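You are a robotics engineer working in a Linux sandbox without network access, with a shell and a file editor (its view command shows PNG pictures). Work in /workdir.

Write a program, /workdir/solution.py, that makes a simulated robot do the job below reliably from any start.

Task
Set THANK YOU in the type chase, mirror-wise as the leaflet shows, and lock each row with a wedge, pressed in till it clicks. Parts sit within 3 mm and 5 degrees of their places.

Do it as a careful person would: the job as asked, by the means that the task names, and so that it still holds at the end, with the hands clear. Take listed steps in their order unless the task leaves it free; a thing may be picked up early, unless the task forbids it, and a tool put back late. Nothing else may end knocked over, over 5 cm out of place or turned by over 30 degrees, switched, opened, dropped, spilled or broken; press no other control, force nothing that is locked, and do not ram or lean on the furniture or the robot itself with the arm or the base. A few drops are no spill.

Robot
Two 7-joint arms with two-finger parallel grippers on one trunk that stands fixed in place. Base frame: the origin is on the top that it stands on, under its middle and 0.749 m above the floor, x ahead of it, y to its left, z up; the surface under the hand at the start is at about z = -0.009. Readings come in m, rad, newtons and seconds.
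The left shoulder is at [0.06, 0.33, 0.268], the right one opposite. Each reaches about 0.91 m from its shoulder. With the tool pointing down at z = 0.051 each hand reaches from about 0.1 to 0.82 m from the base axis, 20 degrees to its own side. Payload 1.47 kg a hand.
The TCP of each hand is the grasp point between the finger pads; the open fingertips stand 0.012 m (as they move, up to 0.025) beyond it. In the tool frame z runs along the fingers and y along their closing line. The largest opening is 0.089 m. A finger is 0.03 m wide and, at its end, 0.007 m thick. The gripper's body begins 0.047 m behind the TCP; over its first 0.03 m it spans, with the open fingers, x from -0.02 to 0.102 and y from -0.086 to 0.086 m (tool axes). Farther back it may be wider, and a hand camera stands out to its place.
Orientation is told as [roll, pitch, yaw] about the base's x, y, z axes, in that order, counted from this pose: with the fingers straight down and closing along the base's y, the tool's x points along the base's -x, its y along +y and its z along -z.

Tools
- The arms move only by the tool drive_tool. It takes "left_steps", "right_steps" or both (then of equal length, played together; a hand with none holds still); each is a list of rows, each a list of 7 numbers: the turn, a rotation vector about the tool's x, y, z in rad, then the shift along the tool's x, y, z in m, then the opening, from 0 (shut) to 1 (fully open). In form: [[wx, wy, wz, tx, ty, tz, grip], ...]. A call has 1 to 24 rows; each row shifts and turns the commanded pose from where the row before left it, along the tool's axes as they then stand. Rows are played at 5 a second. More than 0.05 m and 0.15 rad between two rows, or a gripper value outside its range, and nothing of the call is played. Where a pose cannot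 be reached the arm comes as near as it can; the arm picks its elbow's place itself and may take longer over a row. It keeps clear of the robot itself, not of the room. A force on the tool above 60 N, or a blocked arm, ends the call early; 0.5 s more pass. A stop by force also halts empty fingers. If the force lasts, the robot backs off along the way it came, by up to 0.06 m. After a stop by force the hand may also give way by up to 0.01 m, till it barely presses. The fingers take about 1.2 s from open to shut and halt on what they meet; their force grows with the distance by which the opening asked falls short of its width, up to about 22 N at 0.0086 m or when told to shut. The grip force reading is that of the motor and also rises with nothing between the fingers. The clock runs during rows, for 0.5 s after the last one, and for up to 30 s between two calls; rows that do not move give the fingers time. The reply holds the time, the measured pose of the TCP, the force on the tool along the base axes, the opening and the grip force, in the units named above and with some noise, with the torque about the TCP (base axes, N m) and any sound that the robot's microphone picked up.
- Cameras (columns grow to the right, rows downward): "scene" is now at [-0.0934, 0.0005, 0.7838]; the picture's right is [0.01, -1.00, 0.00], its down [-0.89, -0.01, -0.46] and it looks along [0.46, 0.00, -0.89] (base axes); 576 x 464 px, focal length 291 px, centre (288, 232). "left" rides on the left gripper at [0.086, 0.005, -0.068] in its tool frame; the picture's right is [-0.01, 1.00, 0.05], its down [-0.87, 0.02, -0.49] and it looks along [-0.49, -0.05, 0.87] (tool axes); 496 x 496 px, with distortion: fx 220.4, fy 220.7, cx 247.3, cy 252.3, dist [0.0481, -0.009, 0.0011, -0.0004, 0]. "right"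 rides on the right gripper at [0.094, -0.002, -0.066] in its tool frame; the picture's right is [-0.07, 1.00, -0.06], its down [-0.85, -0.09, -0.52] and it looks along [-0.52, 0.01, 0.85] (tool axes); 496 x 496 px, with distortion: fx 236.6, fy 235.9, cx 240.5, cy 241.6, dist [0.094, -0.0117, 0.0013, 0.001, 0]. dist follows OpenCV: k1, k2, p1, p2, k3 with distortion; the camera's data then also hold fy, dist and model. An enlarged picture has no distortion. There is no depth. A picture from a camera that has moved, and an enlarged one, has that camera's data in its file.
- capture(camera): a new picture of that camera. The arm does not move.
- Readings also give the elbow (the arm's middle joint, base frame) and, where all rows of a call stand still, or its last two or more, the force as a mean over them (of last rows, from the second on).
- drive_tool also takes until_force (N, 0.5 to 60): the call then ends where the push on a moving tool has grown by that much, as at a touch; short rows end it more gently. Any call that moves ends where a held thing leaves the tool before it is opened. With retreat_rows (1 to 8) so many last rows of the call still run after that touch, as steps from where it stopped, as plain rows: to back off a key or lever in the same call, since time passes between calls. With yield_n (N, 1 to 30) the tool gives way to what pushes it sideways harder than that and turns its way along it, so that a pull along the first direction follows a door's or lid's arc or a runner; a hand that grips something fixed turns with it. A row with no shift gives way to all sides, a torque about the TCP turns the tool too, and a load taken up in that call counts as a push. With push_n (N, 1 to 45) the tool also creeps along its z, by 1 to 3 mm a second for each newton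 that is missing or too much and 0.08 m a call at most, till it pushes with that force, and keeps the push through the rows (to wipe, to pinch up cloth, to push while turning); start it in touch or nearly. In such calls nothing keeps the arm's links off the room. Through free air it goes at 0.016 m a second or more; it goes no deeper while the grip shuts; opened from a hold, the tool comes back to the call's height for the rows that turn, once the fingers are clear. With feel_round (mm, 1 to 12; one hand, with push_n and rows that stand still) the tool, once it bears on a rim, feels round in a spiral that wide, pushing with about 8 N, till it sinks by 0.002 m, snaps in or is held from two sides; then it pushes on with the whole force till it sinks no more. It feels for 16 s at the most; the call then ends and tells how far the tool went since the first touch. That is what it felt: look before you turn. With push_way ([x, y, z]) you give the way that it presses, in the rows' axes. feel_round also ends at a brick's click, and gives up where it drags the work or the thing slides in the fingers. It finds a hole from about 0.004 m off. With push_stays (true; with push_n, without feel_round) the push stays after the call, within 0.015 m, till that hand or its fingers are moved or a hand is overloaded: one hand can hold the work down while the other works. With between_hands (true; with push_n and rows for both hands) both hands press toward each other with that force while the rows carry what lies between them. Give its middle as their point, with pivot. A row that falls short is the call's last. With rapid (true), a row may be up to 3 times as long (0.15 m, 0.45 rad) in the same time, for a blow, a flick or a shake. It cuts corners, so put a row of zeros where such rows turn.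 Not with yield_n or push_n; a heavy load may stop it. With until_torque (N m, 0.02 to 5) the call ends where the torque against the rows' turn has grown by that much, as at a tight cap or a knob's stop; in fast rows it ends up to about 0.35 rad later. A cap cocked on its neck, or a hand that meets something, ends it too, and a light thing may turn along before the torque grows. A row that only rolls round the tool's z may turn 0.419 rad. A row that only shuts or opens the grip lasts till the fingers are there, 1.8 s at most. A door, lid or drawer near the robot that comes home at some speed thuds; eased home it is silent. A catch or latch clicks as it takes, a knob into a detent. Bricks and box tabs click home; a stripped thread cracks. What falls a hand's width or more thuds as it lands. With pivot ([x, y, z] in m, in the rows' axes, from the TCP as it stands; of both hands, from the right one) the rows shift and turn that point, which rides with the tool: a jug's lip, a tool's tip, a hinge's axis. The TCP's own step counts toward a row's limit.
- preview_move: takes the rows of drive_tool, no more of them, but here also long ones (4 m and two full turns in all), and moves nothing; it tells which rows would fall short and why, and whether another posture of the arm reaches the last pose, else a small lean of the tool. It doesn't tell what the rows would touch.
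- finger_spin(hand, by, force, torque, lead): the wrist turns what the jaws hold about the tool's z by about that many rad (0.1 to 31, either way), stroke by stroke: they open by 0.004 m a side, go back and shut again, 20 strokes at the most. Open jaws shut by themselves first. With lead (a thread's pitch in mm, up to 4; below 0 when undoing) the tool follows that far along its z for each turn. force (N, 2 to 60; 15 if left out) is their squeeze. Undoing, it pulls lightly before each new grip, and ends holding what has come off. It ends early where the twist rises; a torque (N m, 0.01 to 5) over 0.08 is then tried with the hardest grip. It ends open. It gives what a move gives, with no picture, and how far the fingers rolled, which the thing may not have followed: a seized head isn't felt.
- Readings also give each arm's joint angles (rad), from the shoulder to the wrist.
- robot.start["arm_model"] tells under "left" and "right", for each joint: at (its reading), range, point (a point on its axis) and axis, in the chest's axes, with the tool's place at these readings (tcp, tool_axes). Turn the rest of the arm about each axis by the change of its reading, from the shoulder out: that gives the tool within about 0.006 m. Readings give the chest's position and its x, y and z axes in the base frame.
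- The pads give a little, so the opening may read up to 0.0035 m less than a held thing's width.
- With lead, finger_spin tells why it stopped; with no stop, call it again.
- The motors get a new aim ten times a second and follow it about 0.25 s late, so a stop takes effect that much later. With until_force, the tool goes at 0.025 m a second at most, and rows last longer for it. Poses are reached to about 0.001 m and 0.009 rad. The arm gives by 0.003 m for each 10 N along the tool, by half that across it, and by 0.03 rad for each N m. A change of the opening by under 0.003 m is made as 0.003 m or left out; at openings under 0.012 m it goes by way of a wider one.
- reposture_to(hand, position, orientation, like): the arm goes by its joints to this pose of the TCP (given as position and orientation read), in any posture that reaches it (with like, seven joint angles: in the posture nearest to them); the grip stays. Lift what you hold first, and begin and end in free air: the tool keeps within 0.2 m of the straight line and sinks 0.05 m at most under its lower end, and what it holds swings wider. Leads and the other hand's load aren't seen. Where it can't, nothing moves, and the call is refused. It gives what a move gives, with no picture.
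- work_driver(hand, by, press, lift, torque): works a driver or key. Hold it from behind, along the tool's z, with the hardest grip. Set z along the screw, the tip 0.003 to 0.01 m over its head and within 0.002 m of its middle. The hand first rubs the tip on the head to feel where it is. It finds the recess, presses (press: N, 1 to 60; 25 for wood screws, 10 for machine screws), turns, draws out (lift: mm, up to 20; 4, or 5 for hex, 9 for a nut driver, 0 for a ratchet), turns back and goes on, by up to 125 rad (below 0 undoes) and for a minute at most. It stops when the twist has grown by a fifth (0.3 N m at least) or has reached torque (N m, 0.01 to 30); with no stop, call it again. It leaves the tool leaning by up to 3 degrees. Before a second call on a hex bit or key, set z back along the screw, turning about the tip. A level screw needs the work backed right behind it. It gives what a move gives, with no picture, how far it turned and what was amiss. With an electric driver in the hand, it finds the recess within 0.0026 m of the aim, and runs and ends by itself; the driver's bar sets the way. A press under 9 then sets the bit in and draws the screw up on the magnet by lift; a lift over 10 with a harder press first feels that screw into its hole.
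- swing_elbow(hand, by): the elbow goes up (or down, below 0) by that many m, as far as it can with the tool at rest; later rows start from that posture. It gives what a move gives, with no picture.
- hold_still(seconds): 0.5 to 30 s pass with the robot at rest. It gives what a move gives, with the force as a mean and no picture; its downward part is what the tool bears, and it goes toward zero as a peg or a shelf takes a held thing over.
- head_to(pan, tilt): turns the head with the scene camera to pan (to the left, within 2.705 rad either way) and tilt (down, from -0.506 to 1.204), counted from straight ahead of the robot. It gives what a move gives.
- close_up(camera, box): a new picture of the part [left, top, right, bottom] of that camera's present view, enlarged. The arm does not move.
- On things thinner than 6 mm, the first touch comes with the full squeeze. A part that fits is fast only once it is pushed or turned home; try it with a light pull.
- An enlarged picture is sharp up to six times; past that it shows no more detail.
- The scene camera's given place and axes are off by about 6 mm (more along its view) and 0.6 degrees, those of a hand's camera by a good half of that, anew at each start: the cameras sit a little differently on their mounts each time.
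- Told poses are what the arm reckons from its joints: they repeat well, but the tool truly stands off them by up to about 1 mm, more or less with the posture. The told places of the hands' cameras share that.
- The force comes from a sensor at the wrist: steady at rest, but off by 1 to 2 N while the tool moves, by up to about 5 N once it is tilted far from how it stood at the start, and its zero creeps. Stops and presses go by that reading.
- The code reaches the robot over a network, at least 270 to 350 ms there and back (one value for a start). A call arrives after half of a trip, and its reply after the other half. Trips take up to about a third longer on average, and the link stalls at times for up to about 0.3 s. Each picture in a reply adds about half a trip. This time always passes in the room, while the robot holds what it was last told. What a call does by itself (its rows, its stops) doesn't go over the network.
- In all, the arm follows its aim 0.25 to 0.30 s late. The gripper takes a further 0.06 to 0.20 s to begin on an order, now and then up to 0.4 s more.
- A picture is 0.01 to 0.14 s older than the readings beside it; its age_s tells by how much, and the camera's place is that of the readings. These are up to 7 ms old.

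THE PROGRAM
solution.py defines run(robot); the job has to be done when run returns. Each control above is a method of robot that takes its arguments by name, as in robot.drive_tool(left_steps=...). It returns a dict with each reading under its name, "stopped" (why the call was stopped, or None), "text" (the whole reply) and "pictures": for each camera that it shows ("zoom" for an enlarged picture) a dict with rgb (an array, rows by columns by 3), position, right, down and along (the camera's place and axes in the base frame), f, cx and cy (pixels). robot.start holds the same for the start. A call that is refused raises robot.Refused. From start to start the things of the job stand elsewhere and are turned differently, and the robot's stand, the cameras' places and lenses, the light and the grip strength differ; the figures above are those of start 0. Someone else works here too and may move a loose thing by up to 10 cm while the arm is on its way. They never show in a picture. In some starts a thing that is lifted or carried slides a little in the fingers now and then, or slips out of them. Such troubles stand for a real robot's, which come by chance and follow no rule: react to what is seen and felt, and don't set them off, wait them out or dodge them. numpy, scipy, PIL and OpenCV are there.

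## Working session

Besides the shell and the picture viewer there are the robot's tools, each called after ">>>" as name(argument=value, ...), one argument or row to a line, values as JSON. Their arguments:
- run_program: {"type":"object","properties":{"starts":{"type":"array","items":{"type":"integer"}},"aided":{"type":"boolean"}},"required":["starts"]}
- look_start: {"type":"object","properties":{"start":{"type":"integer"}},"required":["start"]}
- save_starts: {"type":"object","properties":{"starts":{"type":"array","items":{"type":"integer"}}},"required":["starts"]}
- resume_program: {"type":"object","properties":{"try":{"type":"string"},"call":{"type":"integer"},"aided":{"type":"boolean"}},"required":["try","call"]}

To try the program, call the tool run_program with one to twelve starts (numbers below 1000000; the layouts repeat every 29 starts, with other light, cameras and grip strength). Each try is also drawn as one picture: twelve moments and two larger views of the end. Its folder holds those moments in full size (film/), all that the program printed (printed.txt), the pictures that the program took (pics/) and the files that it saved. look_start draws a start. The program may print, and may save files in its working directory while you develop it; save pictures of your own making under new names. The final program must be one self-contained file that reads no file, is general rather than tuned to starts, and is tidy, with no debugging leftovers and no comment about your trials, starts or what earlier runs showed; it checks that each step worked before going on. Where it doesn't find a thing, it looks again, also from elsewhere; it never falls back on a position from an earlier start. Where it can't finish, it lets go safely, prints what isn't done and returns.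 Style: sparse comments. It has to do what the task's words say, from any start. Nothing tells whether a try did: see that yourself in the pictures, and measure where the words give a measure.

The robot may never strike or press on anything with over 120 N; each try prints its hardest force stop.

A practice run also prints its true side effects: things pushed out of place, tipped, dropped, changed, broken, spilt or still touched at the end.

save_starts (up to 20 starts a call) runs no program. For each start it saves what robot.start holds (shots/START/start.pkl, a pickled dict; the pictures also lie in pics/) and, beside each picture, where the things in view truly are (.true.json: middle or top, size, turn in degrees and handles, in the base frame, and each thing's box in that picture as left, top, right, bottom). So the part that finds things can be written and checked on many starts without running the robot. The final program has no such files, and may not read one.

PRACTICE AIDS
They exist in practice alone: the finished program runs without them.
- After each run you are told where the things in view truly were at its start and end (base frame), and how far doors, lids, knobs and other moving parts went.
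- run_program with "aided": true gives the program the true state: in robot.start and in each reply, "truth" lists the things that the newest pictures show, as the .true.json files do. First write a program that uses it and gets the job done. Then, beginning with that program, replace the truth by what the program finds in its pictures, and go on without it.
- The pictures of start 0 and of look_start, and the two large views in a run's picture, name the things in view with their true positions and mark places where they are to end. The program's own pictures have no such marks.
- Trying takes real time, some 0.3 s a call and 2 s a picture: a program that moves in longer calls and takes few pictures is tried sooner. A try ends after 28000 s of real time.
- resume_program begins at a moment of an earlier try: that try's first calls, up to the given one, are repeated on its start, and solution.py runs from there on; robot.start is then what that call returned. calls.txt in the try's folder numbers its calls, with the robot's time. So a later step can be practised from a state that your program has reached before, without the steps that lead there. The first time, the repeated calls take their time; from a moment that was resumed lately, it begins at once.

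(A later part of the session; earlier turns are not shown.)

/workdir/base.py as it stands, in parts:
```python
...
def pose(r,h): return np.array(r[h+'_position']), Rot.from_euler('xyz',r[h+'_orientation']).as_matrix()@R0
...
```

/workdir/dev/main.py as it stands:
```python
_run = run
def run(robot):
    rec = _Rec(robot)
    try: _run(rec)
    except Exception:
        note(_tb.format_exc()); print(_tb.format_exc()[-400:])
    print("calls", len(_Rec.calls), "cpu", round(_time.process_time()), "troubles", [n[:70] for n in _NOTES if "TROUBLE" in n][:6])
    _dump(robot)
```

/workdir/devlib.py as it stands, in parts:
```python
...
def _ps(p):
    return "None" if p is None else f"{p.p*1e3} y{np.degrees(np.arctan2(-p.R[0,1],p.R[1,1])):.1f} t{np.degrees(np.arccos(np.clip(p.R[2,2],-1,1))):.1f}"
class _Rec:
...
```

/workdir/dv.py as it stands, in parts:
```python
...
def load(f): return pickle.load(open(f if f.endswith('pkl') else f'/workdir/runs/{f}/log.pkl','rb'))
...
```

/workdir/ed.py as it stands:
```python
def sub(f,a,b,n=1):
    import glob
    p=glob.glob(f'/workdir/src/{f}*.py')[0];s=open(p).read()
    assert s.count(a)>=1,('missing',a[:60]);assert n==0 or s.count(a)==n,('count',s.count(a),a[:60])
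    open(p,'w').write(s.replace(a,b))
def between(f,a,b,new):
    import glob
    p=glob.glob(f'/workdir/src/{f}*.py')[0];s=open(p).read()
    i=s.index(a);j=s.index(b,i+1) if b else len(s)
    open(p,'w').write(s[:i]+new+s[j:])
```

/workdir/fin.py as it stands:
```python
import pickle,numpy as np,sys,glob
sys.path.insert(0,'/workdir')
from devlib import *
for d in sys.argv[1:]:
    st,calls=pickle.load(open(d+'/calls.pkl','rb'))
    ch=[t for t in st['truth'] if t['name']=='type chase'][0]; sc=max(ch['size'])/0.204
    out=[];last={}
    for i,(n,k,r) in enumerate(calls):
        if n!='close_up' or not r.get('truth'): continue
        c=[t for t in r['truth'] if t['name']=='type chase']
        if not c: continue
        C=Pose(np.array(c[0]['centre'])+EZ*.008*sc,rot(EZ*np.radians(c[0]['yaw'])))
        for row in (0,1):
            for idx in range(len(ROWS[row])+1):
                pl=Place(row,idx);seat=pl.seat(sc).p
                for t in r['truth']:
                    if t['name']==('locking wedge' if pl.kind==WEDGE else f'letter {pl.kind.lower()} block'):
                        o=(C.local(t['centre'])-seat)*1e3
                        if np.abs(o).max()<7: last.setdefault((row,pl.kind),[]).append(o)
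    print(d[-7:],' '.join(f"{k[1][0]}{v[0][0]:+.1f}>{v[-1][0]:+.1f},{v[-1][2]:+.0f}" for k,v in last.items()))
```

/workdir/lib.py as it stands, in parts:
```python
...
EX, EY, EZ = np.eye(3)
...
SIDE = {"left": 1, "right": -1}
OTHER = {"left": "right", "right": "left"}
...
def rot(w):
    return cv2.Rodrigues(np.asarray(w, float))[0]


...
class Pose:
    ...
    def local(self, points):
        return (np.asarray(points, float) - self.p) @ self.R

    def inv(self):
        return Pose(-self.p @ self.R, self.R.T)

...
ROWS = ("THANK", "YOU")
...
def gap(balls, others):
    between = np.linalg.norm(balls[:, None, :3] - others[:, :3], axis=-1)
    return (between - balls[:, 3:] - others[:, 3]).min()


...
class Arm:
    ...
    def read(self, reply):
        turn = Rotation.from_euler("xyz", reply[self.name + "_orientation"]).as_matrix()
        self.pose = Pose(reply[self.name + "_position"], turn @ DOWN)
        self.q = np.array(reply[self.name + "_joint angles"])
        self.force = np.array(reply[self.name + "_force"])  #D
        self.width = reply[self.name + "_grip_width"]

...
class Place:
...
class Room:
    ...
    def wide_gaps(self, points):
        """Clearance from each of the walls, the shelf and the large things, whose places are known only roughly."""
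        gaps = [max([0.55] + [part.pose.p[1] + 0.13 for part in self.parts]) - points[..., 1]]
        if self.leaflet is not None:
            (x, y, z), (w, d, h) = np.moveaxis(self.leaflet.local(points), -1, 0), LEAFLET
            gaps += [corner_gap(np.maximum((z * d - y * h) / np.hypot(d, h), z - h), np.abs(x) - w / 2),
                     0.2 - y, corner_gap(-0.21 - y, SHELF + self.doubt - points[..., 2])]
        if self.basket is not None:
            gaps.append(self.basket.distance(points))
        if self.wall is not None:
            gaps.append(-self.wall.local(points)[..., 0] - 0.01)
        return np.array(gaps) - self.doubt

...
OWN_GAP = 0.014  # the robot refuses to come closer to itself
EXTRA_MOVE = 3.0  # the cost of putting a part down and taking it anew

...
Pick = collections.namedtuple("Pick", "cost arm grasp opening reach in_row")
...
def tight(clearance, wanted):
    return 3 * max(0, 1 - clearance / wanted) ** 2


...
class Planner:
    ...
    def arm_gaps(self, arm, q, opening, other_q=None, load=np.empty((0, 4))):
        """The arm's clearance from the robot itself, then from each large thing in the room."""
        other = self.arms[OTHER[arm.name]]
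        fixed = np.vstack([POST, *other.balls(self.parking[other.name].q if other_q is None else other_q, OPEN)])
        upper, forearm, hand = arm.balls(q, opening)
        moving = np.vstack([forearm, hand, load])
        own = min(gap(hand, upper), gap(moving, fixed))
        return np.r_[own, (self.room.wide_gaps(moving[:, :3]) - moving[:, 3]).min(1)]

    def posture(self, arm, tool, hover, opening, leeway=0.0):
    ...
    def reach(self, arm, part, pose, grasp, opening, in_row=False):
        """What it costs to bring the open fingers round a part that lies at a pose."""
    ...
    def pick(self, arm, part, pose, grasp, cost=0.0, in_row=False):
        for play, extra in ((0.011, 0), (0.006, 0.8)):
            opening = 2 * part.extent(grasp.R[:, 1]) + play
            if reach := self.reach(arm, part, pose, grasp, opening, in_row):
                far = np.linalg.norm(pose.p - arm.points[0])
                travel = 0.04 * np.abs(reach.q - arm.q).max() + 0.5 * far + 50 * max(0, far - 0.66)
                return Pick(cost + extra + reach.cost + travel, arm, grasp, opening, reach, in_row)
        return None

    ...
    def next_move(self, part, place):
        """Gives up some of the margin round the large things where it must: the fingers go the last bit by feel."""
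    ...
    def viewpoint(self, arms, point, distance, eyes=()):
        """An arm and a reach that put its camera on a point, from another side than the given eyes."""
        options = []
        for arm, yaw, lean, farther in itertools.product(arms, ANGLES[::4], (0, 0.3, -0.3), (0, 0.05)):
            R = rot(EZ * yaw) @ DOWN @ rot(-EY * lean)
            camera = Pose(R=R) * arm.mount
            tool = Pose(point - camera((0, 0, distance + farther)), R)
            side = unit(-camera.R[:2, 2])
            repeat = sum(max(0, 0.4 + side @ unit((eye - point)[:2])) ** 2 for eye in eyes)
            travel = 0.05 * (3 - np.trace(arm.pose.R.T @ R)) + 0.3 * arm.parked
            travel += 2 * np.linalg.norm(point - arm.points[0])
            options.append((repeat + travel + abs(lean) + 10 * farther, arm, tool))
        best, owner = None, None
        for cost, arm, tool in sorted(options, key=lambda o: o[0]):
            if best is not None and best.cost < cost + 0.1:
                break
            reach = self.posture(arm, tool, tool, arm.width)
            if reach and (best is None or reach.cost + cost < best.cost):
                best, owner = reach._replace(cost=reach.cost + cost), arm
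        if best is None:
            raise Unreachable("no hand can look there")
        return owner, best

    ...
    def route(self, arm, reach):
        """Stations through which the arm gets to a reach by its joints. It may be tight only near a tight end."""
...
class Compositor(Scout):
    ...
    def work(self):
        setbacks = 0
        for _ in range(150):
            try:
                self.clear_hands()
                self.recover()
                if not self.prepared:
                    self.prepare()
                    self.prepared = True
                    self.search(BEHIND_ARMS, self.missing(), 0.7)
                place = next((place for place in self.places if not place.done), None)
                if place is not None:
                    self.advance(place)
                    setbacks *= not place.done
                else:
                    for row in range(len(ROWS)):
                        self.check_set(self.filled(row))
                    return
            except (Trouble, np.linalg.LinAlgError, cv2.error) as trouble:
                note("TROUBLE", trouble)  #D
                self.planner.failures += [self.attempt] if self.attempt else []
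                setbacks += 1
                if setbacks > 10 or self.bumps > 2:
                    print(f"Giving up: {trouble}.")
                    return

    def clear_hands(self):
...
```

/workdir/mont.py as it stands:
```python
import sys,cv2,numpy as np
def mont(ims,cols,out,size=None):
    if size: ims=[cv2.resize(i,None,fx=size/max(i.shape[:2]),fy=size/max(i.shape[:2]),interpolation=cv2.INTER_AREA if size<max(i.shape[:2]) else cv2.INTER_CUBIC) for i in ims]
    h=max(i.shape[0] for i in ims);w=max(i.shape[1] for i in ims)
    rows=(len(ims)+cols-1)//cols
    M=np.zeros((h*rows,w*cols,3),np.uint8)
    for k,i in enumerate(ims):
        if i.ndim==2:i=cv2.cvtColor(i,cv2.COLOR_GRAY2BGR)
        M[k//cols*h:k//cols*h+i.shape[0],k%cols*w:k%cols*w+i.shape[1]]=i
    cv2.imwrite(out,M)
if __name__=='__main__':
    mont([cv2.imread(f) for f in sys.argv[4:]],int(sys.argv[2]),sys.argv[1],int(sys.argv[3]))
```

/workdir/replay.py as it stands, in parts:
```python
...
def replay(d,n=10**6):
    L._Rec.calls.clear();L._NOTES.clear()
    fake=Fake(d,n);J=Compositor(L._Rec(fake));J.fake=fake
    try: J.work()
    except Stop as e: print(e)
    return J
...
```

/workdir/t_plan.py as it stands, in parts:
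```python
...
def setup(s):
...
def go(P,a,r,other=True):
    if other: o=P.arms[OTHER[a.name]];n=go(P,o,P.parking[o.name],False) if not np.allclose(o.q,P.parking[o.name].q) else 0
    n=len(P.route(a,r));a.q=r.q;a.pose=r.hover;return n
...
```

```bash
cd /workdir; cat > t_park.py <<'E'
from t_plan import *
o=''
for s in sorted(int(x.split('/')[1]) for x in glob.glob('shots/*')):
    st=pickle.load(open(f'shots/{s}/start.pkl','rb'))
    class R: start=st; Refused=Exception
    J=Compositor(R);P=J.planner;o+=f' {s}:'
    for a in sorted(J.arms.values(),key=lambda a:SIDE[a.name]*a.pose.p[1]):
        try: n=len(P.route(a,P.parking[a.name]));o+=f'{n}'+(f'({P.lack:.1f})' if P.lack>.3 else '')
        except Trouble: o+='X'
        a.q=P.parking[a.name].q;a.pose=P.parking[a.name].hover
print(o)
E
python3 t_park.py; python3 - <<'E'
from ed import *
sub('f','gaps.append(-self.wall.local(points)[..., 0] - 0.01)','gaps.append(-self.wall.local(points)[..., 0] - 0.01 - 0.05 * points[..., 2])')
sub('g','''        own = min(gap(hand, upper), gap(moving, fixed))
        return np.r_[own, (self.room.wide_gaps(moving[:, :3]) - moving[:, 3]).min(1)]
''','''        own, outer = min(gap(hand, upper), gap(moving, fixed)), np.vstack([upper[-1], moving])
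        return np.r_[own, (self.room.wide_gaps(outer[:, :3]) - outer[:, 3]).min(1)]

    def screening(self, arm, tool, point):
        """What it costs that one of the large things may stand between a hand's camera and a point."""
        return tight(max(self.room.wide_gaps(np.linspace(point, tool(arm.mount.p), 12)).min(), -0.005), 0.015)
''')
sub('g','''                return Pick(cost + extra + reach.cost + travel, arm''','''                extra += self.screening(arm, reach.hover, pose.p)
                return Pick(cost + extra + reach.cost + travel, arm''')
sub('g','options.append((repeat + travel + abs(lean) + 10 * farther, arm, tool))','options.append((repeat + travel + abs(lean) + 10 * farther + self.screening(arm, tool, point), arm, tool))')
E
python3 t_park.py; (timeout 500 python3 t_plan.py 0 1 2 3 4 5 6 7 8 9 10 > /tmp/n1 2>&1 &  timeout 500 python3 t_plan.py 11 12 13 14 15 16 17 18 19 20 > /tmp/n2 2>&1; wait); cat /tmp/n1 /tmp/n2
```

```text
 0:22 1:22 2:12 3:12 4:24 5:14 6:11 7:21 8:11 9:11 10:12 11:12 12:11 13:21 14:12 15:12(0.3) 16:21 17:11 18:22 19:12 20:21 29:11 30:2(0.4)1 33:14 34:21 37:11 41:11 42:21 44:12 49:21 58:11 59:22 62:14 63:21 70:11 71:21 73:12 78:21 87:21 88:2(0.5)1 92:11
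 0:22 1:2(0.6)2 2:12 3:14 4:22 5:14 6:11 7:21 8:11 9:11 10:12 11:12 12:11 13:21 14:12 15:12(0.3) 16:21 17:11 18:22 19:12 20:21 29:11 30:2(1.2)1 33:12 34:21 37:12 41:11 42:21 44:12 49:21 58:12 59:2(0.5)2 62:12 63:21 70:11 71:21 73:12 78:21 87:21 88:3(1.1)1 92:11
0: T(l4/0)(r0) H(r0) A(r2) N(r2) K(r2) w(l3/0)(l1/60)(l0) Y(l0) O(l0) U(r0) w(r3/15)(r1/60 22)(r0) 8s
1: T(r0 21) H(r2) A(l1) N(l3/30)(l0) K(l1) w(l3/46 12)(r0 21) Y(l0) O(r4/30 21)(r0) U(l3/45)(l0) w(r2/60 23)(l0) 26s
2: T(l1 22) H(l0) A(l1) N(l0) K(l2) w(l3/15)(l1/60)(l0) Y(l0) O(l0) U(r0) w(l1/60F)(r0) 6s
3: T(l0) H(r0) A(l3/0 21)(r0) N(l3/0)(r0) K(r3/30)(r0) w(r1/60 12)(r0) Y(l0) O(l0) U(r0) w(r2/53)(r0) 9s
4: T(l0) H(r2) A(l1) N(l0) K(r2 12) w(l3/15)(l1/60 12)(l0) Y(r0 21) O(r0) U(r0) w(r3/34 22)(l0) 5s
5: T(l2/53 22)(r1) H(r0) A(r1) N(l0) K(r1) w(l5/15 21)(l1/60 23)(l0) Y(l0) O(r0) U(l0) w(r2/53)(r0) 4s
6: T(r3/0)(r0) H(r0) A(r0) N(r1) K(r3/0)(r1) w(r1/60 12)(r0) Y(l0) O(r0) U(r3/30)(r0) w(r1/60 32)(r0) 8s
7: T(l0) H(r3/30)(r0) A- N(l0) K(r0) w(l3/15 21)(r1/60 12)(l0) Y(r0) O(l0 21) U(l0) w(r1/53 12)(r0) 7s
8: T(r0) H(r2) A(r2) N(l0) K(l0) w(l3/15)(l1/60)(l1) Y(l7/28 12)(l1) O(r4/30)(l1 12) U(l0) w(r3/30)(l1/60 12)(l1 12) 17s
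9: T(l1) H(r0) A(r0) N(r0) K(r0) w(l1/60)(l0) Y(l3/30)(l0) O(r0) U(l1) w(r1/53)(l0) 8s
10: T(l0) H(r0) A(l3/0)(l0) N(l0) K(l0) w(l3/30)(r1/60 21)(l0) Y(l4/15)(l0) O(r1 21) U(r3) w(l3/0)(r1/60 23)(l0) 18s
11: T(l3 21) H(r0) A(r0) N(l3/30)(l0) K(l2) w(r3/0)(l1/60 12)(l0) Y(l0) O(l0) U(l0) w(r3/0)(l1/60 12)(l0) 7s
12: T(r0) H(l0) A(r0) N(l0) K(r0) w(r3/0)(r1/60)(r0) Y(r3/30)(r0) O(r0) U(r2) w(r2/53 12)(r0) 8s
13: T(r1) H(l0) A(r3/33)(r0) N(r1) K(r3/15)(l0 21) w(l3/15)(l1/60 12)(r1) Y(r1) O(l1) U(l2 22) w(l2/53F)(l1 22) 18s
14: T(r3) H(l0) A(r0) N(l4/15 21)(r0) K(l0) w(r3/15)(r1/60 13)(l0) Y(r3/30)(l1) O(l3/15)(r0) U(l1) w(r1/60 13)(l0) 16s
15: T(r0) H(l4/30)(l0) A(r3/22)(r0) N(r0) K(l0) w(r1/53)(r0) Y(l3/15)(r0) O(l0) U(r0) w(r3/34 33)(r0) 7s
16: T(r3) H(l0) A(r0) N(l0) K(l0) w(l3/15)(l1/60 13)(l0) Y(r1) O(r2) U(r0) w(l3/0)(l1/60 22)(l0) 9s
17: T(r0) H(l1) A(r0) N(r0) K(l3/15)(l0) w(r1/60 12)(l0) Y(l0) O(l0) U(r0) w(r1/60 22)(l0) 5s
18: T(l0) H(r1) A(r3/30)(r0) N(l0) K(r0) w(r3/0)(r1/60 13)(r0) Y(l0) O(l2) U(r1) w(r3/15)(r1/60 13)(r0) 12s
19: T(r0) H(l0) A(r0) N(l1) K(r0) w(r3/0)(l1/60 12)(l0) Y(l0) O(r0) U(l0) w(l1/60 13)(l0) 3s
20: T(r3/0)(l0) H(r0) A(r5/30)(r0) N(l0) K(l0) w(l2/53 22)(l0) Y(l0) O(l0) U(r0) w(l3/15 12)(l1/60)(r0) 24s
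```

```bash
cd /workdir; cat > /tmp/b.py <<'E'
import sys; sys.path.insert(0,'/workdir')
from t_plan import *
np.set_printoptions(precision=0)
for s in (1,30,59,88):
    st=pickle.load(open(f'shots/{s}/start.pkl','rb'))
    class R: start=st; Refused=Exception
    J=Compositor(R);P=J.planner
    print(s,'wall',L._ps(J.room.wall),'basket',J.room.basket is not None)
    for a in sorted(J.arms.values(),key=lambda a:SIDE[a.name]*a.pose.p[1]):
        rt=P.route(a,P.parking[a.name]);qs=[a.q]+[r.q for r in rt]
        G=np.array([P.arm_gaps(a,q,a.width,J.arms[OTHER[a.name]].q) for u,v in zip(qs,qs[1:]) for q in np.linspace(u,v,40)])
        print('  ',a.name,len(rt),f'{P.lack:.2f}',G[0]*1e3,G.min(0)*1e3,G[-1]*1e3)
        a.q=P.parking[a.name].q;a.pose=P.parking[a.name].hover
E
python3 /tmp/b.py
```

```text
1 wall [ 220. -564.   -5.] y-101.2 t0.0 basket True
   right 2 0.59 [217. 380.  55.  86.  16. 283. 153.] [110. 380.   2.  44.  16. 283.   6.] [148. 774. 198. 100.  73. 708.  14.]
   left 2 -0.55 [221. -47. 230. 193.  35. 150. 683.] [148. -47. 159. 168.  35. 111. 662.] [148.  63. 206. 213. 108. 119. 675.]
30 wall [ 225. -537.   -5.] y-100.5 t0.0 basket True
   right 2 1.22 [234. 374.  46.  74.  17. 285. 123.] [116. 374.  -9.  34.  14. 285. -13.] [148. 774. 210.  85.  69. 714. -10.]
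   left 1 -0.03 [251. -75. 265. 199.  -0. 212. 680.] [148. -75. 188. 199.  -0. 119. 649.] [148.  63. 188. 207. 108. 119. 652.]
59 wall [ 222. -550.   -5.] y-100.5 t0.0 basket True
   right 2 0.45 [242. 435.  59.  65.  -6. 351.  94.] [ 98. 435.  14.  36.  -6. 351.   3.] [148. 774. 206.  95.  72. 707.   3.]
   left 2 -0.47 [223. -26. 189. 159.  33. 133. 679.] [148. -26. 137. 151.  33.  98. 653.] [148.  63. 196. 208. 108. 119. 665.]
88 wall [ 229. -544.   -5.] y-101.5 t0.0 basket True
   right 3 1.10 [222. 400.  42.  80.  16. 303. 118.] [148. 400.   3.  52.  -0. 303. -13.] [148. 775. 213. 100.  71. 719. -10.]
   left 1 -0.03 [236. -87. 308. 259.  15. 212. 660.] [148. -87. 201. 219.  15. 119. 643.] [148.  63. 201. 219. 108. 119. 650.]
```

```bash
cd /workdir; python3 - <<'E'
from ed import *
sub('f','''            gaps.append(-self.wall.local(points)[..., 0] - 0.01 - 0.05 * points[..., 2])''',
'''            elbow_room = np.maximum(0.052 * points[..., 2] - self.doubt, 0)
            gaps.append(-self.wall.local(points)[..., 0] - 0.01 - elbow_room)''')
E
python3 /tmp/b.py | grep right; cat > /tmp/c.py <<'E'
import sys; sys.path.insert(0,'/workdir')
from replay import *
np.set_printoptions(precision=0)
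orig=Planner.route
LOG=[]
def route(self,arm,reach):
    try: rt=orig(self,arm,reach)
    except Trouble: LOG.append((len(L._Rec.calls),arm.name,'X'));raise
    qs=[arm.q]+[r.q for r in rt]
    if self.lack>.3:
        G=np.array([self.arm_gaps(arm,q,arm.width,self.arms[OTHER[arm.name]].q) for u,v in zip(qs,qs[1:]) for q in np.linspace(u,v,30)])
        LOG.append((arm.name,len(rt),round(self.lack,2),(G.min(0)*1e3).round().tolist()))
    return rt
Planner.route=route
import t_plan as T
for s in map(int,sys.argv[1:]):
    arms,room,P=T.setup(s);LOG.clear()
    for a in arms.values(): a.q=P.parking[a.name].q;a.pose=P.parking[a.name].hover;a.width=.045
    for pl in [Place(r,i) for r,w in enumerate(ROWS) for i in range(len(w)+1)]:
        for it in range(6):
            ps=[p for p in room.loose if p.kind==pl.kind]
            if not ps: break
            try:
                a,rc=P.viewpoint(arms.values(),ps[0].pose.p,.19);T.go(P,a,rc)
                m=P.next_move(ps[0],pl);a=m.pick.arm;T.go(P,a,m.pick.reach);a.part,a.grasp=m.part,m.pick.grasp;T.go(P,a,m.reach);a.part=None
            except Trouble as e: print('!!',e);a.part=None;break
            m.part.pose=m.rest
            if m.place: m.part.seat=room.chase.inv()*m.rest;break
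    print(s,*LOG,sep='\n  ')
E
python3 /tmp/c.py 30 & python3 /tmp/c.py 88; wait
```

```text
   right 2 0.06 [217. 380.  55.  86.  16. 283. 172.] [148. 380.  33.  74.  16. 283.  18.] [148. 774. 198. 100.  73. 708.  33.]
   right 2 0.64 [234. 374.  46.  74.  17. 285. 142.] [148. 374.  26.  66.  16. 285.   1.] [148. 774. 210.  85.  69. 714.   9.]
   right 2 0.05 [242. 435.  59.  65.  -6. 351. 113.] [133. 435.  41.  62.  -6. 351.  19.] [148. 774. 206.  95.  72. 707.  22.]
   right 3 0.72 [222. 400.  42.  80.  16. 303. 137.] [148. 400.  -2.  46.  -1. 303.   3.] [148. 775. 213. 100.  71. 719.   9.]
!! no free way was found for the right arm
!! no free way was found for the right arm
!! no free way was found for the right arm
88
  (0, 'right', 'X')
  ('right', 2, np.float64(1.0), [15.0, 196.0, 3.0, 102.0, 31.0, 97.0, -3.0])
  ('right', 2, np.float64(0.78), [148.0, 569.0, 2.0, 28.0, 18.0, 437.0, 2.0])
  ('right', 2, np.float64(0.86), [148.0, 569.0, 12.0, 41.0, 2.0, 437.0, 0.0])
  (0, 'right', 'X')
  ('right', 2, np.float64(0.67), [99.0, 369.0, 19.0, 44.0, 9.0, 286.0, 5.0])
  (0, 'right', 'X')
!! no free way was found for the right arm
!! no free way was found for the right arm
!! no free way was found for the right arm
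30
  (0, 'right', 'X')
  (0, 'right', 'X')
  ('right', 2, np.float64(0.9), [148.0, 563.0, -0.0, 26.0, 19.0, 426.0, -1.0])
  ('right', 2, np.float64(0.97), [148.0, 563.0, 9.0, 34.0, 2.0, 426.0, -2.0])
  (0, 'right', 'X')
  ('right', 2, np.float64(0.37), [48.0, 555.0, 46.0, 150.0, 27.0, 454.0, 12.0])
  ('right', 2, np.float64(0.76), [99.0, 369.0, 11.0, 35.0, 9.0, 270.0, 2.0])
  ('right', 2, np.float64(0.99), [148.0, 427.0, 15.0, -3.0, 10.0, 294.0, -2.0])
```

```bash
cd /workdir; python3 - <<'E'
from ed import *
sub('f','''            elbow_room = np.maximum(0.052 * points[..., 2] - self.doubt, 0)
            gaps.append(-self.wall.local(points)[..., 0] - 0.01 - elbow_room)''','''            gaps.append(-self.wall.local(points)[..., 0] - 0.01)''')
sub('g','''        own, outer = min(gap(hand, upper), gap(moving, fixed)), np.vstack([upper[-1], moving])
''','''        own = min(gap(hand, upper), gap(moving, fixed))
        outer = np.vstack([np.r_[upper[-1, :3], ELBOW_ROOM], moving])
''')
sub('g','''EXTRA_MOVE = 3.0''','''ELBOW_ROOM = 0.08
EXTRA_MOVE = 3.0''')
E
python3 t_park.py; python3 /tmp/c.py 30 1 > /tmp/n1 & python3 /tmp/c.py 88 59 >/tmp/n2; wait; cat /tmp/n1 /tmp/n2
```

```text
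 0:22 1:22 2:12 3:12 4:24 5:14 6:11 7:21 8:11 9:11 10:12 11:12 12:11 13:21 14:12 15:12(0.3) 16:21 17:11 18:22 19:12 20:21 29:11 30:2(0.4)1 33:14 34:21 37:11 41:11 42:21 44:12 49:21 58:11 59:22 62:14 63:21 70:11 71:21 73:12 78:21 87:21 88:2(0.5)1 92:11
30
  ('right', 2, np.float64(0.63), [136.0, 541.0, 5.0, 17.0, 10.0, 424.0, 10.0])
  ('right', 2, np.float64(0.54), [16.0, 196.0, 23.0, 66.0, 11.0, 91.0, 8.0])
  ('right', 2, np.float64(0.42), [127.0, 563.0, 9.0, 99.0, 30.0, 426.0, 13.0])
  ('right', 2, np.float64(0.49), [148.0, 501.0, 8.0, 24.0, 20.0, 364.0, 9.0])
  ('right', 2, np.float64(0.47), [22.0, 472.0, 30.0, 106.0, 24.0, 351.0, 10.0])
1
88
  ('right', 2, np.float64(0.48), [137.0, 544.0, 9.0, 22.0, 9.0, 433.0, 12.0])
  ('right', 2, np.float64(0.5), [16.0, 196.0, 30.0, 75.0, 11.0, 97.0, 9.0])
  ('right', 2, np.float64(0.32), [114.0, 569.0, 12.0, 99.0, 31.0, 437.0, 19.0])
  ('right', 2, np.float64(0.45), [77.0, 248.0, 33.0, 104.0, 21.0, 143.0, 10.0])
  ('right', 2, np.float64(0.37), [44.0, 511.0, 46.0, 89.0, 24.0, 420.0, 12.0])
59
  ('right', 2, np.float64(0.4), [125.0, 550.0, 18.0, 23.0, 11.0, 428.0, 23.0])
  ('right', 2, np.float64(0.32), [23.0, 196.0, 50.0, 80.0, 25.0, 85.0, 13.0])
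  ('right', 2, np.float64(0.32), [84.0, 472.0, 36.0, 79.0, 20.0, 342.0, 13.0])
```

```bash
cd /workdir; grep -l "leant" runs/0[12]*/notes.txt | tr '\n' ' '; python3 - <<'E'
from ed import *
sub('i','''                if setbacks > 10 or self.bumps > 2:
                    print(f"Giving up: {trouble}.")
                    return
''','''                print(f"Setback: {trouble}.")
                if setbacks > 10 or self.bumps > 2:
                    return
''')
s=open('dev/main.py').read().replace(''', "troubles", [n[:70] for n in _NOTES if "TROUBLE" in n][:6])''',''', [n[:90] for n in _NOTES if "leant" in n][:3])''')
open('dev/main.py','w').write(s)
E
cat > /tmp/a.py <<'E'
import sys; sys.path.insert(0,'/workdir')
from replay import *
J=replay('029_start23',40);P=J.planner;r=J.room
r.wall=Pose((.205829,-.570171,-.002),rot(EZ*np.radians(-89.3)));r.doubt=.006
a=J.arms['right'];print(P.arm_gaps(a,np.array([1.553,-0.764,0.045,2.866,0.157,1.475,0.218]),.04)*1e3)
E
python3 /tmp/a.py; cat src/*.py | grep -v '#D$' > /tmp/fin.py; python3 lint.py /tmp/fin.py; ./build.sh dev/log.py dev/main.py
```

```text
runs/012_start1/notes.txt runs/012_start8/notes.txt runs/015_start13/notes.txt runs/015_start9/notes.txt runs/022_start59/notes.txt runs/029_start23/notes.txt end
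[ 28.81 591.9  469.9  533.88 169.03 529.59 -18.61]
unused attrs set()
long []
```

>>> run_program(
  starts=[23,139,168,146,175,50,57,53],
  aided=true,
)

```text
start 23: the program ran to its end; ended at 712 s after 377 calls; force stops 0; side effects: none; picture: runs/030_start23/film.png
truly, at the start (base frame, m): type chase middle [0.32, 0.027, 0.006], turned 91.0 degrees; letter t block middle [0.468, -0.117, 0.014], turned -82.0 degrees; letter h block middle [0.302, -0.17, 0.018], turned -77.0 degrees; letter a block middle [0.341, -0.296, 0.018], turned -129.0 degrees; letter n block middle [0.481, 0.318, 0.018], turned 66.0 degrees; letter k block middle [0.465, -0.196, 0.018], turned 94.0 degrees; letter y block middle [0.461, 0.246, 0.018], turned -1.0 degrees; letter o block middle [0.31, 0.282, 0.018], turned -138.0 degrees; letter u block middle [0.41, 0.204, 0.018], turned 67.0 degrees; locking wedge middle [0.406, 0.357, 0.01], turned 121.0 degrees; locking wedge middle [0.4, -0.312, 0.011], turned -97.0 degrees; type leaflet middle [0.642, -0.006, 0.13], turned -93.0 degrees; left type board middle [0.385, 0.261, 0.002], turned -92.0 degrees; right type board middle [0.367, -0.212, 0.002], turned -97.0 degrees; yellow star t-shirt middle [0.49, 0.501, 0.033], its own corners (two of the hem, then the upper outer ends) [[0.491, 0.421, 0.003], [0.486, 0.494, 0.003], [0.59, 0.546, 0.003], [0.411, 0.449, 0.003]], the middle of its top edge [0.516, 0.584, 0.007], 21% lying open; shirt basket middle [0.499, 0.497, 0.038], turned -2.0 degrees
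truly, at the end (base frame, m): type chase middle [0.32, 0.027, 0.006], turned 91.0 degrees; letter t block middle [0.289, 0.099, 0.017], turned 91.0 degrees; letter h block middle [0.289, 0.07, 0.017], turned -89.0 degrees; letter a block middle [0.29, 0.038, 0.017], turned 91.0 degrees; letter n block middle [0.29, 0.005, 0.017], turned 91.0 degrees; letter k block middle [0.29, -0.027, 0.017], turned 91.0 degrees; letter y block middle [0.35, 0.062, 0.017], turned 90.0 degrees; letter o block middle [0.351, 0.03, 0.017], turned 90.0 degrees; letter u block middle [0.35, 0.003, 0.017], turned 90.0 degrees; locking wedge middle [0.351, -0.019, 0.015], turned -89.0 degrees; locking wedge middle [0.29, -0.053, 0.015], turned 91.0 degrees; left type board middle [0.385, 0.261, 0.002], turned -92.0 degrees; yellow star t-shirt middle [0.49, 0.501, 0.033], its own corners (two of the hem, then the upper outer ends) [[0.491, 0.421, 0.003], [0.486, 0.494, 0.003], [0.59, 0.546, 0.003], [0.411, 0.449, 0.003]], the middle of its top edge [0.516, 0.584, 0.007], 21% lying open; right type board middle [0.367, -0.212, 0.002], turned -97.0 degrees; shirt basket middle [0.499, 0.497, 0.038], turned -2.0 degrees
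THANK YOU is set and both rows are locked.
calls 377 cpu 31 []

start 139: the program ran to its end; ended at 786 s after 391 calls; force stops 0; side effects: none; picture: runs/030_start139/film.png
truly, at the start (base frame, m): type chase middle [0.32, 0.027, 0.006], turned 91.0 degrees; letter t block middle [0.467, -0.118, 0.014], turned -86.0 degrees; letter h block middle [0.302, -0.17, 0.018], turned -77.0 degrees; letter a block middle [0.341, -0.296, 0.018], turned -129.0 degrees; letter n block middle [0.481, 0.318, 0.018], turned 66.0 degrees; letter k block middle [0.465, -0.196, 0.018], turned 94.0 degrees; letter y block middle [0.461, 0.246, 0.018], turned -1.0 degrees; letter o block middle [0.311, 0.282, 0.018], turned -138.0 degrees; letter u block middle [0.41, 0.204, 0.018], turned 67.0 degrees; locking wedge middle [0.406, 0.357, 0.01], turned 120.0 degrees; locking wedge middle [0.399, -0.318, 0.01], turned -97.0 degrees; left type board middle [0.385, 0.261, 0.002], turned -92.0 degrees; right type board middle [0.367, -0.213, 0.002], turned -97.0 degrees; yellow star t-shirt middle [0.49, 0.501, 0.033], its own corners (two of the hem, then the upper outer ends) [[0.491, 0.421, 0.003], [0.486, 0.494, 0.003], [0.59, 0.546, 0.003], [0.411, 0.449, 0.003]], the middle of its top edge [0.516, 0.584, 0.007], 21% lying open; type leaflet middle [0.642, -0.006, 0.13], turned -93.0 degrees; shirt basket middle [0.499, 0.497, 0.038], turned -2.0 degrees
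truly, at the end (base frame, m): type chase middle [0.32, 0.028, 0.006], turned 91.0 degrees; letter t block middle [0.289, 0.1, 0.017], turned 91.0 degrees; letter h block middle [0.289, 0.071, 0.017], turned -89.0 degrees; letter a block middle [0.289, 0.039, 0.017], turned 91.0 degrees; letter n block middle [0.29, 0.006, 0.017], turned 91.0 degrees; letter k block middle [0.291, -0.026, 0.017], turned 91.0 degrees; letter y block middle [0.35, 0.062, 0.017], turned 91.0 degrees; letter o block middle [0.35, 0.031, 0.017], turned 91.0 degrees; letter u block middle [0.351, 0.004, 0.017], turned 91.0 degrees; locking wedge middle [0.351, -0.018, 0.015], turned -89.0 degrees; locking wedge middle [0.291, -0.053, 0.015], turned 91.0 degrees; left type board middle [0.385, 0.261, 0.002], turned -92.0 degrees; yellow star t-shirt middle [0.49, 0.501, 0.033], its own corners (two of the hem, then the upper outer ends) [[0.491, 0.421, 0.003], [0.486, 0.494, 0.003], [0.59, 0.546, 0.003], [0.411, 0.449, 0.003]], the middle of its top edge [0.516, 0.584, 0.007], 21% lying open; right type board middle [0.367, -0.213, 0.002], turned -97.0 degrees; shirt basket middle [0.499, 0.497, 0.038], turned -2.0 degrees
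Setback: the wedge is not in the fingers.
THANK YOU is set and both rows are locked.
calls 391 cpu 36 []

start 168: the program ran to its end; ended at 899 s after 455 calls; force stops 0; side effects: none; picture: runs/030_start168/film.png
truly, at the start (base frame, m): type chase middle [0.32, 0.027, 0.006], turned 91.0 degrees; letter t block middle [0.468, -0.117, 0.014], turned -83.0 degrees; letter h block middle [0.302, -0.17, 0.018], turned -77.0 degrees; letter a block middle [0.341, -0.296, 0.018], turned -129.0 degrees; letter n block middle [0.481, 0.318, 0.018], turned 66.0 degrees; letter k block middle [0.465, -0.196, 0.018], turned 94.0 degrees; letter y block middle [0.461, 0.246, 0.018], turned -1.0 degrees; letter o block middle [0.31, 0.282, 0.018], turned -138.0 degrees; letter u block middle [0.41, 0.204, 0.018], turned 67.0 degrees; locking wedge middle [0.406, 0.357, 0.01], turned 105.0 degrees; locking wedge middle [0.4, -0.31, 0.012], turned -97.0 degrees; left type board middle [0.385, 0.261, 0.002], turned -92.0 degrees; right type board middle [0.367, -0.212, 0.002], turned -97.0 degrees; type leaflet middle [0.642, -0.006, 0.13], turned -93.0 degrees; yellow star t-shirt middle [0.49, 0.501, 0.033], its own corners (two of the hem, then the upper outer ends) [[0.491, 0.421, 0.003], [0.486, 0.494, 0.003], [0.59, 0.546, 0.003], [0.411, 0.449, 0.003]], the middle of its top edge [0.516, 0.584, 0.007], 21% lying open; shirt basket middle [0.499, 0.497, 0.038], turned -2.0 degrees
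truly, at the end (base frame, m): type chase middle [0.32, 0.027, 0.006], turned 91.0 degrees; letter t block middle [0.289, 0.099, 0.017], turned 91.0 degrees; letter h block middle [0.29, 0.071, 0.017], turned -89.0 degrees; letter a block middle [0.289, 0.038, 0.017], turned 91.0 degrees; letter n block middle [0.29, 0.005, 0.017], turned 90.0 degrees; letter k block middle [0.291, -0.027, 0.017], turned 90.0 degrees; letter y block middle [0.35, 0.062, 0.017], turned 90.0 degrees; letter o block middle [0.351, 0.03, 0.017], turned 91.0 degrees; letter u block middle [0.351, 0.003, 0.017], turned 91.0 degrees; locking wedge middle [0.351, -0.019, 0.015], turned -89.0 degrees; locking wedge middle [0.291, -0.053, 0.015], turned 91.0 degrees; left type board middle [0.385, 0.261, 0.002], turned -92.0 degrees; yellow star t-shirt middle [0.49, 0.501, 0.033], its own corners (two of the hem, then the upper outer ends) [[0.491, 0.421, 0.003], [0.486, 0.494, 0.003], [0.59, 0.546, 0.003], [0.411, 0.449, 0.003]], the middle of its top edge [0.516, 0.584, 0.007], 21% lying open; right type board middle [0.367, -0.213, 0.002], turned -97.0 degrees; shirt basket middle [0.499, 0.497, 0.038], turned -2.0 degrees
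Setback: the wedge is not in the fingers.
Setback: the fingers did not close on the Y.
Setback: the Y is not where it was.
THANK YOU is set and both rows are locked.
calls 455 cpu 34 []

start 146: the program ran to its end; ended at 882 s after 439 calls; force stops 0; side effects: none; picture: runs/030_start146/film.png
truly, at the start (base frame, m): type chase middle [0.255, 0.046, 0.0], turned 133.0 degrees; letter t block middle [0.21, -0.083, 0.009], turned -122.0 degrees; letter h block middle [0.236, 0.28, 0.012], turned -29.0 degrees; letter a block middle [0.219, -0.26, 0.012], turned -141.0 degrees; letter n block middle [0.181, 0.273, 0.012], turned -1.0 degrees; letter k block middle [0.32, -0.103, 0.009], turned -30.0 degrees; letter y block middle [0.393, 0.253, 0.012], turned -146.0 degrees; letter o block middle [0.1, -0.208, 0.012], turned 158.0 degrees; letter u block middle [0.297, 0.355, 0.012], turned -103.0 degrees; locking wedge middle [0.258, 0.194, 0.001], turned -102.0 degrees; locking wedge middle [0.16, -0.274, -0.001], turned 77.0 degrees; type leaflet middle [0.516, 0.039, 0.125], turned -99.0 degrees; yellow star t-shirt middle [0.444, 0.502, 0.028], its own corners (two of the hem, then the upper outer ends) [[0.434, 0.424, -0.002], [0.439, 0.496, -0.002], [0.55, 0.532, -0.003], [0.358, 0.463, -0.003]], the middle of its top edge [0.482, 0.58, 0.001], 20% lying open; shirt basket middle [0.453, 0.498, 0.037], turned -11.0 degrees; left type board middle [0.294, 0.287, -0.004], turned -104.0 degrees; right type board middle [0.212, -0.185, -0.004], turned -101.0 degrees
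truly, at the end (base frame, m): type chase middle [0.255, 0.046, 0.0], turned 133.0 degrees; letter t block middle [0.185, 0.077, 0.011], turned 133.0 degrees; letter h block middle [0.204, 0.056, 0.011], turned -47.0 degrees; letter a block middle [0.226, 0.034, 0.011], turned 133.0 degrees; letter n block middle [0.248, 0.011, 0.011], turned -47.0 degrees; letter k block middle [0.269, -0.012, 0.011], turned 133.0 degrees; letter y block middle [0.253, 0.09, 0.011], turned 133.0 degrees; letter o block middle [0.274, 0.068, 0.011], turned -46.0 degrees; letter u block middle [0.293, 0.048, 0.011], turned 133.0 degrees; locking wedge middle [0.307, 0.034, 0.009], turned -46.0 degrees; locking wedge middle [0.287, -0.031, 0.009], turned -47.0 degrees; left type board middle [0.294, 0.287, -0.004], turned -104.0 degrees; yellow star t-shirt middle [0.444, 0.502, 0.028], its own corners (two of the hem, then the upper outer ends) [[0.434, 0.424, -0.002], [0.439, 0.496, -0.002], [0.55, 0.532, -0.003], [0.358, 0.463, -0.003]], the middle of its top edge [0.482, 0.58, 0.001], 20% lying open; shirt basket middle [0.453, 0.498, 0.037], turned -11.0 degrees; right type board middle [0.212, -0.185, -0.004], turned -101.0 degrees; type leaflet middle [0.516, 0.039, 0.125], turned -99.0 degrees
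THANK YOU is set and both rows are locked.
calls 439 cpu 82 []

start 175: the program ran to its end; ended at 809 s after 369 calls; force stops 0; side effects: none; picture: runs/030_start175/film.png
truly, at the start (base frame, m): type chase middle [0.255, 0.046, 0.0], turned 133.0 degrees; letter t block middle [0.213, -0.082, 0.008], turned -121.0 degrees; letter h block middle [0.236, 0.28, 0.012], turned -29.0 degrees; letter a block middle [0.219, -0.26, 0.012], turned -141.0 degrees; letter n block middle [0.181, 0.273, 0.012], turned -1.0 degrees; letter k block middle [0.32, -0.105, 0.009], turned -30.0 degrees; letter y block middle [0.393, 0.253, 0.012], turned -146.0 degrees; letter o block middle [0.1, -0.208, 0.012], turned 158.0 degrees; letter u block middle [0.297, 0.355, 0.012], turned -103.0 degrees; locking wedge middle [0.258, 0.194, 0.001], turned -100.0 degrees; locking wedge middle [0.161, -0.275, -0.001], turned 76.0 degrees; type leaflet middle [0.516, 0.039, 0.125], turned -99.0 degrees; yellow star t-shirt middle [0.444, 0.502, 0.028], its own corners (two of the hem, then the upper outer ends) [[0.434, 0.424, -0.002], [0.439, 0.496, -0.002], [0.55, 0.532, -0.003], [0.358, 0.463, -0.003]], the middle of its top edge [0.482, 0.58, 0.001], 20% lying open; shirt basket middle [0.453, 0.498, 0.037], turned -11.0 degrees; left type board middle [0.294, 0.287, -0.004], turned -104.0 degrees; right type board middle [0.212, -0.185, -0.004], turned -101.0 degrees
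truly, at the end (base frame, m): type chase middle [0.255, 0.046, 0.0], turned 133.0 degrees; letter t block middle [0.185, 0.077, 0.011], turned 133.0 degrees; letter h block middle [0.204, 0.056, 0.011], turned -46.0 degrees; letter a block middle [0.226, 0.034, 0.011], turned 134.0 degrees; letter n block middle [0.248, 0.01, 0.011], turned -46.0 degrees; letter k block middle [0.269, -0.012, 0.011], turned 133.0 degrees; letter y block middle [0.253, 0.09, 0.011], turned 134.0 degrees; letter o block middle [0.1, -0.208, 0.012], turned 158.0 degrees; letter u block middle [0.297, 0.355, 0.012], turned -103.0 degrees; locking wedge middle [0.287, -0.031, 0.009], turned -46.0 degrees; locking wedge middle [0.161, -0.275, -0.001], turned 76.0 degrees; left type board middle [0.294, 0.287, -0.004], turned -104.0 degrees; yellow star t-shirt middle [0.444, 0.502, 0.028], its own corners (two of the hem, then the upper outer ends) [[0.434, 0.424, -0.002], [0.439, 0.496, -0.002], [0.55, 0.532, -0.003], [0.358, 0.463, -0.003]], the middle of its top edge [0.482, 0.58, 0.001], 20% lying open; shirt basket middle [0.453, 0.498, 0.037], turned -11.0 degrees; right type board middle [0.212, -0.185, -0.004], turned -101.0 degrees; type leaflet middle [0.516, 0.039, 0.125], turned -99.0 degrees
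Setback: the fingers did not close on the T.
Setback: the T is not where it was.
Setback: no way was found to bring the O to its place.
Setback: no way was found to bring the O to its place.
Setback: the O is not where it was.
Setback: no way was found to bring the O to its place.
Setback: no way was found to bring the O to its place.
Setback: no way was found to bring the O to its place.
Setback: no way was found to bring the O to its place.
Setback: no way was found to bring the O to its place.
Setback: the O is not where it was.
Setback: the O is not where it was.
Setback: no way was found to bring the O to its place.
Not done: the O of YOU, the U of YOU, the wedge of YOU.
calls 369 cpu 133 []

start 50: the program ran to its end; ended at 829 s after 426 calls; force stops 0; side effects: none; picture: runs/030_start50/film.png
truly, at the start (base frame, m): type chase middle [0.324, -0.053, 0.0], turned -105.0 degrees; letter t block middle [0.363, -0.299, 0.012], turned -153.0 degrees; letter h block middle [0.322, 0.094, 0.008], turned -70.0 degrees; letter a block middle [0.209, -0.214, 0.012], turned -97.0 degrees; letter n block middle [0.476, 0.219, 0.009], turned -49.0 degrees; letter k block middle [0.378, -0.211, 0.012], turned 17.0 degrees; letter y block middle [0.259, 0.189, 0.012], turned 25.0 degrees; letter o block middle [0.311, 0.269, 0.012], turned 23.0 degrees; letter u block middle [0.263, -0.275, 0.012], turned 133.0 degrees; locking wedge middle [0.403, 0.249, 0.007], turned 24.0 degrees; locking wedge middle [0.22, -0.168, 0.002], turned 85.0 degrees; type leaflet middle [0.566, -0.087, 0.124], turned -103.0 degrees; right type board middle [0.269, -0.273, -0.004], turned -98.0 degrees; left type board middle [0.353, 0.191, -0.004], turned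 -103.0 degrees; yellow star t-shirt middle [0.495, 0.403, 0.027], its own corners (two of the hem, then the upper outer ends) [[0.483, 0.324, -0.003], [0.49, 0.396, -0.003], [0.601, 0.431, -0.004], [0.408, 0.364, -0.004]], the middle of its top edge [0.534, 0.48, 0.0], 21% lying open; shirt basket middle [0.503, 0.398, 0.031], turned -12.0 degrees
truly, at the end (base frame, m): type chase middle [0.324, -0.053, 0.0], turned -105.0 degrees; letter t block middle [0.334, -0.126, 0.009], turned -105.0 degrees; letter h block middle [0.341, -0.1, 0.009], turned -105.0 degrees; letter a block middle [0.348, -0.07, 0.009], turned -105.0 degrees; letter n block middle [0.356, -0.041, 0.009], turned -105.0 degrees; letter k block middle [0.364, -0.012, 0.009], turned -105.0 degrees; letter y block middle [0.288, -0.077, 0.009], turned -105.0 degrees; letter o block middle [0.296, -0.048, 0.009], turned -105.0 degrees; letter u block middle [0.302, -0.024, 0.009], turned -105.0 degrees; locking wedge middle [0.307, -0.004, 0.008], turned 75.0 degrees; locking wedge middle [0.37, 0.012, 0.008], turned -105.0 degrees; right type board middle [0.269, -0.273, -0.004], turned -98.0 degrees; yellow star t-shirt middle [0.495, 0.403, 0.027], its own corners (two of the hem, then the upper outer ends) [[0.483, 0.324, -0.003], [0.49, 0.396, -0.003], [0.601, 0.431, -0.004], [0.408, 0.364, -0.004]], the middle of its top edge [0.534, 0.48, 0.0], 21% lying open; shirt basket middle [0.503, 0.398, 0.031], turned -12.0 degrees; left type board middle [0.353, 0.191, -0.004], turned -103.0 degrees; type leaflet middle [0.566, -0.087, 0.124], turned -103.0 degrees
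THANK YOU is set and both rows are locked.
calls 426 cpu 31 []

start 57: the program ran to its end; ended at 1017 s after 501 calls; force stops 0; side effects: none; picture: runs/030_start57/film.png
truly, at the start (base frame, m): type chase middle [0.204, -0.01, 0.005], turned -166.0 degrees; letter t block middle [0.299, -0.21, 0.017], turned 7.0 degrees; letter h block middle [0.247, 0.276, 0.017], turned 66.0 degrees; letter a block middle [0.33, -0.295, 0.017], turned -23.0 degrees; letter n block middle [0.303, 0.274, 0.017], turned -40.0 degrees; letter k block middle [0.392, -0.239, 0.017], turned -161.0 degrees; letter y block middle [0.29, 0.164, 0.017], turned -121.0 degrees; letter o block middle [0.494, -0.293, 0.017], turned -1.0 degrees; letter u block middle [0.172, 0.251, 0.017], turned 106.0 degrees; locking wedge middle [0.2, 0.18, 0.013], turned 120.0 degrees; locking wedge middle [0.264, -0.23, 0.013], turned -170.0 degrees; type leaflet middle [0.544, 0.054, 0.13], turned -75.0 degrees; yellow star t-shirt middle [0.259, 0.474, 0.033], its own corners (two of the hem, then the upper outer ends) [[0.284, 0.398, 0.003], [0.257, 0.466, 0.003], [0.341, 0.546, 0.003], [0.199, 0.401, 0.003]], the middle of its top edge [0.26, 0.561, 0.006], 20% lying open; shirt basket middle [0.269, 0.473, 0.042], turned 15.0 degrees; left type board middle [0.227, 0.201, 0.001], turned -77.0 degrees; right type board middle [0.385, -0.254, 0.001], turned -67.0 degrees
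truly, at the end (base frame, m): type chase middle [0.204, -0.01, 0.005], turned -166.0 degrees; letter t block middle [0.145, -0.054, 0.015], turned -166.0 degrees; letter h block middle [0.171, -0.047, 0.015], turned 14.0 degrees; letter a block middle [0.2, -0.04, 0.015], turned -166.0 degrees; letter n block middle [0.23, -0.032, 0.015], turned 14.0 degrees; letter k block middle [0.259, -0.025, 0.015], turned -166.0 degrees; letter y block middle [0.166, 0.009, 0.015], turned -166.0 degrees; letter o block middle [0.194, 0.016, 0.015], turned 15.0 degrees; letter u block middle [0.218, 0.023, 0.015], turned -166.0 degrees; locking wedge middle [0.237, 0.028, 0.014], turned -166.0 degrees; locking wedge middle [0.282, -0.019, 0.014], turned 14.0 degrees; yellow star t-shirt middle [0.259, 0.474, 0.033], its own corners (two of the hem, then the upper outer ends) [[0.284, 0.398, 0.003], [0.257, 0.466, 0.003], [0.341, 0.546, 0.003], [0.199, 0.401, 0.003]], the middle of its top edge [0.26, 0.561, 0.006], 20% lying open; shirt basket middle [0.269, 0.473, 0.042], turned 15.0 degrees; right type board middle [0.385, -0.254, 0.001], turned -67.0 degrees; left type board middle [0.227, 0.201, 0.001], turned -77.0 degrees; type leaflet middle [0.544, 0.054, 0.13], turned -75.0 degrees
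Setback: the wedge is not in the fingers.
Setback: the wedge is not in the fingers.
Setback: the U is not in the fingers.
Setback: the fingers met something on the way to the U.
THANK YOU is set and both rows are locked.
calls 501 cpu 86 []

start 53: the program ran to its end; ended at 824 s after 416 calls; force stops 0; side effects: none; picture: runs/030_start53/film.png
truly, at the start (base frame, m): type chase middle [0.366, 0.036, -0.001], turned -80.0 degrees; letter t block middle [0.315, -0.114, 0.01], turned -108.0 degrees; letter h block middle [0.357, 0.216, 0.01], turned 49.0 degrees; letter a block middle [0.351, 0.318, 0.01], turned 174.0 degrees; letter n block middle [0.373, -0.255, 0.01], turned 106.0 degrees; letter k block middle [0.218, 0.36, 0.01], turned -129.0 degrees; letter y block middle [0.378, -0.181, 0.01], turned -34.0 degrees; letter o block middle [0.429, -0.241, 0.01], turned -7.0 degrees; letter u block middle [0.23, 0.276, 0.01], turned -133.0 degrees; locking wedge middle [0.267, 0.371, 0.006], turned 155.0 degrees; locking wedge middle [0.268, -0.128, 0.006], turned -86.0 degrees; type leaflet middle [0.566, 0.065, 0.123], turned -80.0 degrees; right type board middle [0.338, -0.194, -0.006], turned -82.0 degrees; left type board middle [0.271, 0.286, -0.006], turned -82.0 degrees; yellow star t-shirt middle [0.348, 0.534, 0.026], its own corners (two of the hem, then the upper outer ends) [[0.361, 0.456, -0.004], [0.345, 0.527, -0.004], [0.44, 0.594, -0.004], [0.278, 0.471, -0.004]], the middle of its top edge [0.362, 0.62, 0.0], 20% lying open
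truly, at the end (base frame, m): type chase middle [0.366, 0.036, -0.001], turned -80.0 degrees; letter t block middle [0.406, -0.027, 0.008], turned -80.0 degrees; letter h block middle [0.401, 0.0, 0.008], turned 100.0 degrees; letter a block middle [0.396, 0.03, 0.008], turned -80.0 degrees; letter n block middle [0.39, 0.06, 0.008], turned 100.0 degrees; letter k block middle [0.385, 0.09, 0.008], turned -80.0 degrees; letter y block middle [0.343, -0.002, 0.008], turned -80.0 degrees; letter o block middle [0.338, 0.028, 0.008], turned 100.0 degrees; letter u block middle [0.334, 0.053, 0.008], turned -80.0 degrees; locking wedge middle [0.33, 0.073, 0.007], turned -80.0 degrees; locking wedge middle [0.381, 0.115, 0.007], turned -80.0 degrees; yellow star t-shirt middle [0.348, 0.534, 0.026], its own corners (two of the hem, then the upper outer ends) [[0.361, 0.456, -0.004], [0.345, 0.527, -0.004], [0.44, 0.594, -0.004], [0.278, 0.471, -0.004]], the middle of its top edge [0.362, 0.62, 0.0], 20% lying open; left type board middle [0.271, 0.286, -0.006], turned -82.0 degrees; shirt basket middle [0.358, 0.532, 0.035], turned 6.0 degrees; right type board middle [0.338, -0.194, -0.006], turned -82.0 degrees; type leaflet middle [0.566, 0.065, 0.123], turned -80.0 degrees
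THANK YOU is set and both rows are locked.
calls 416 cpu 40 []
```

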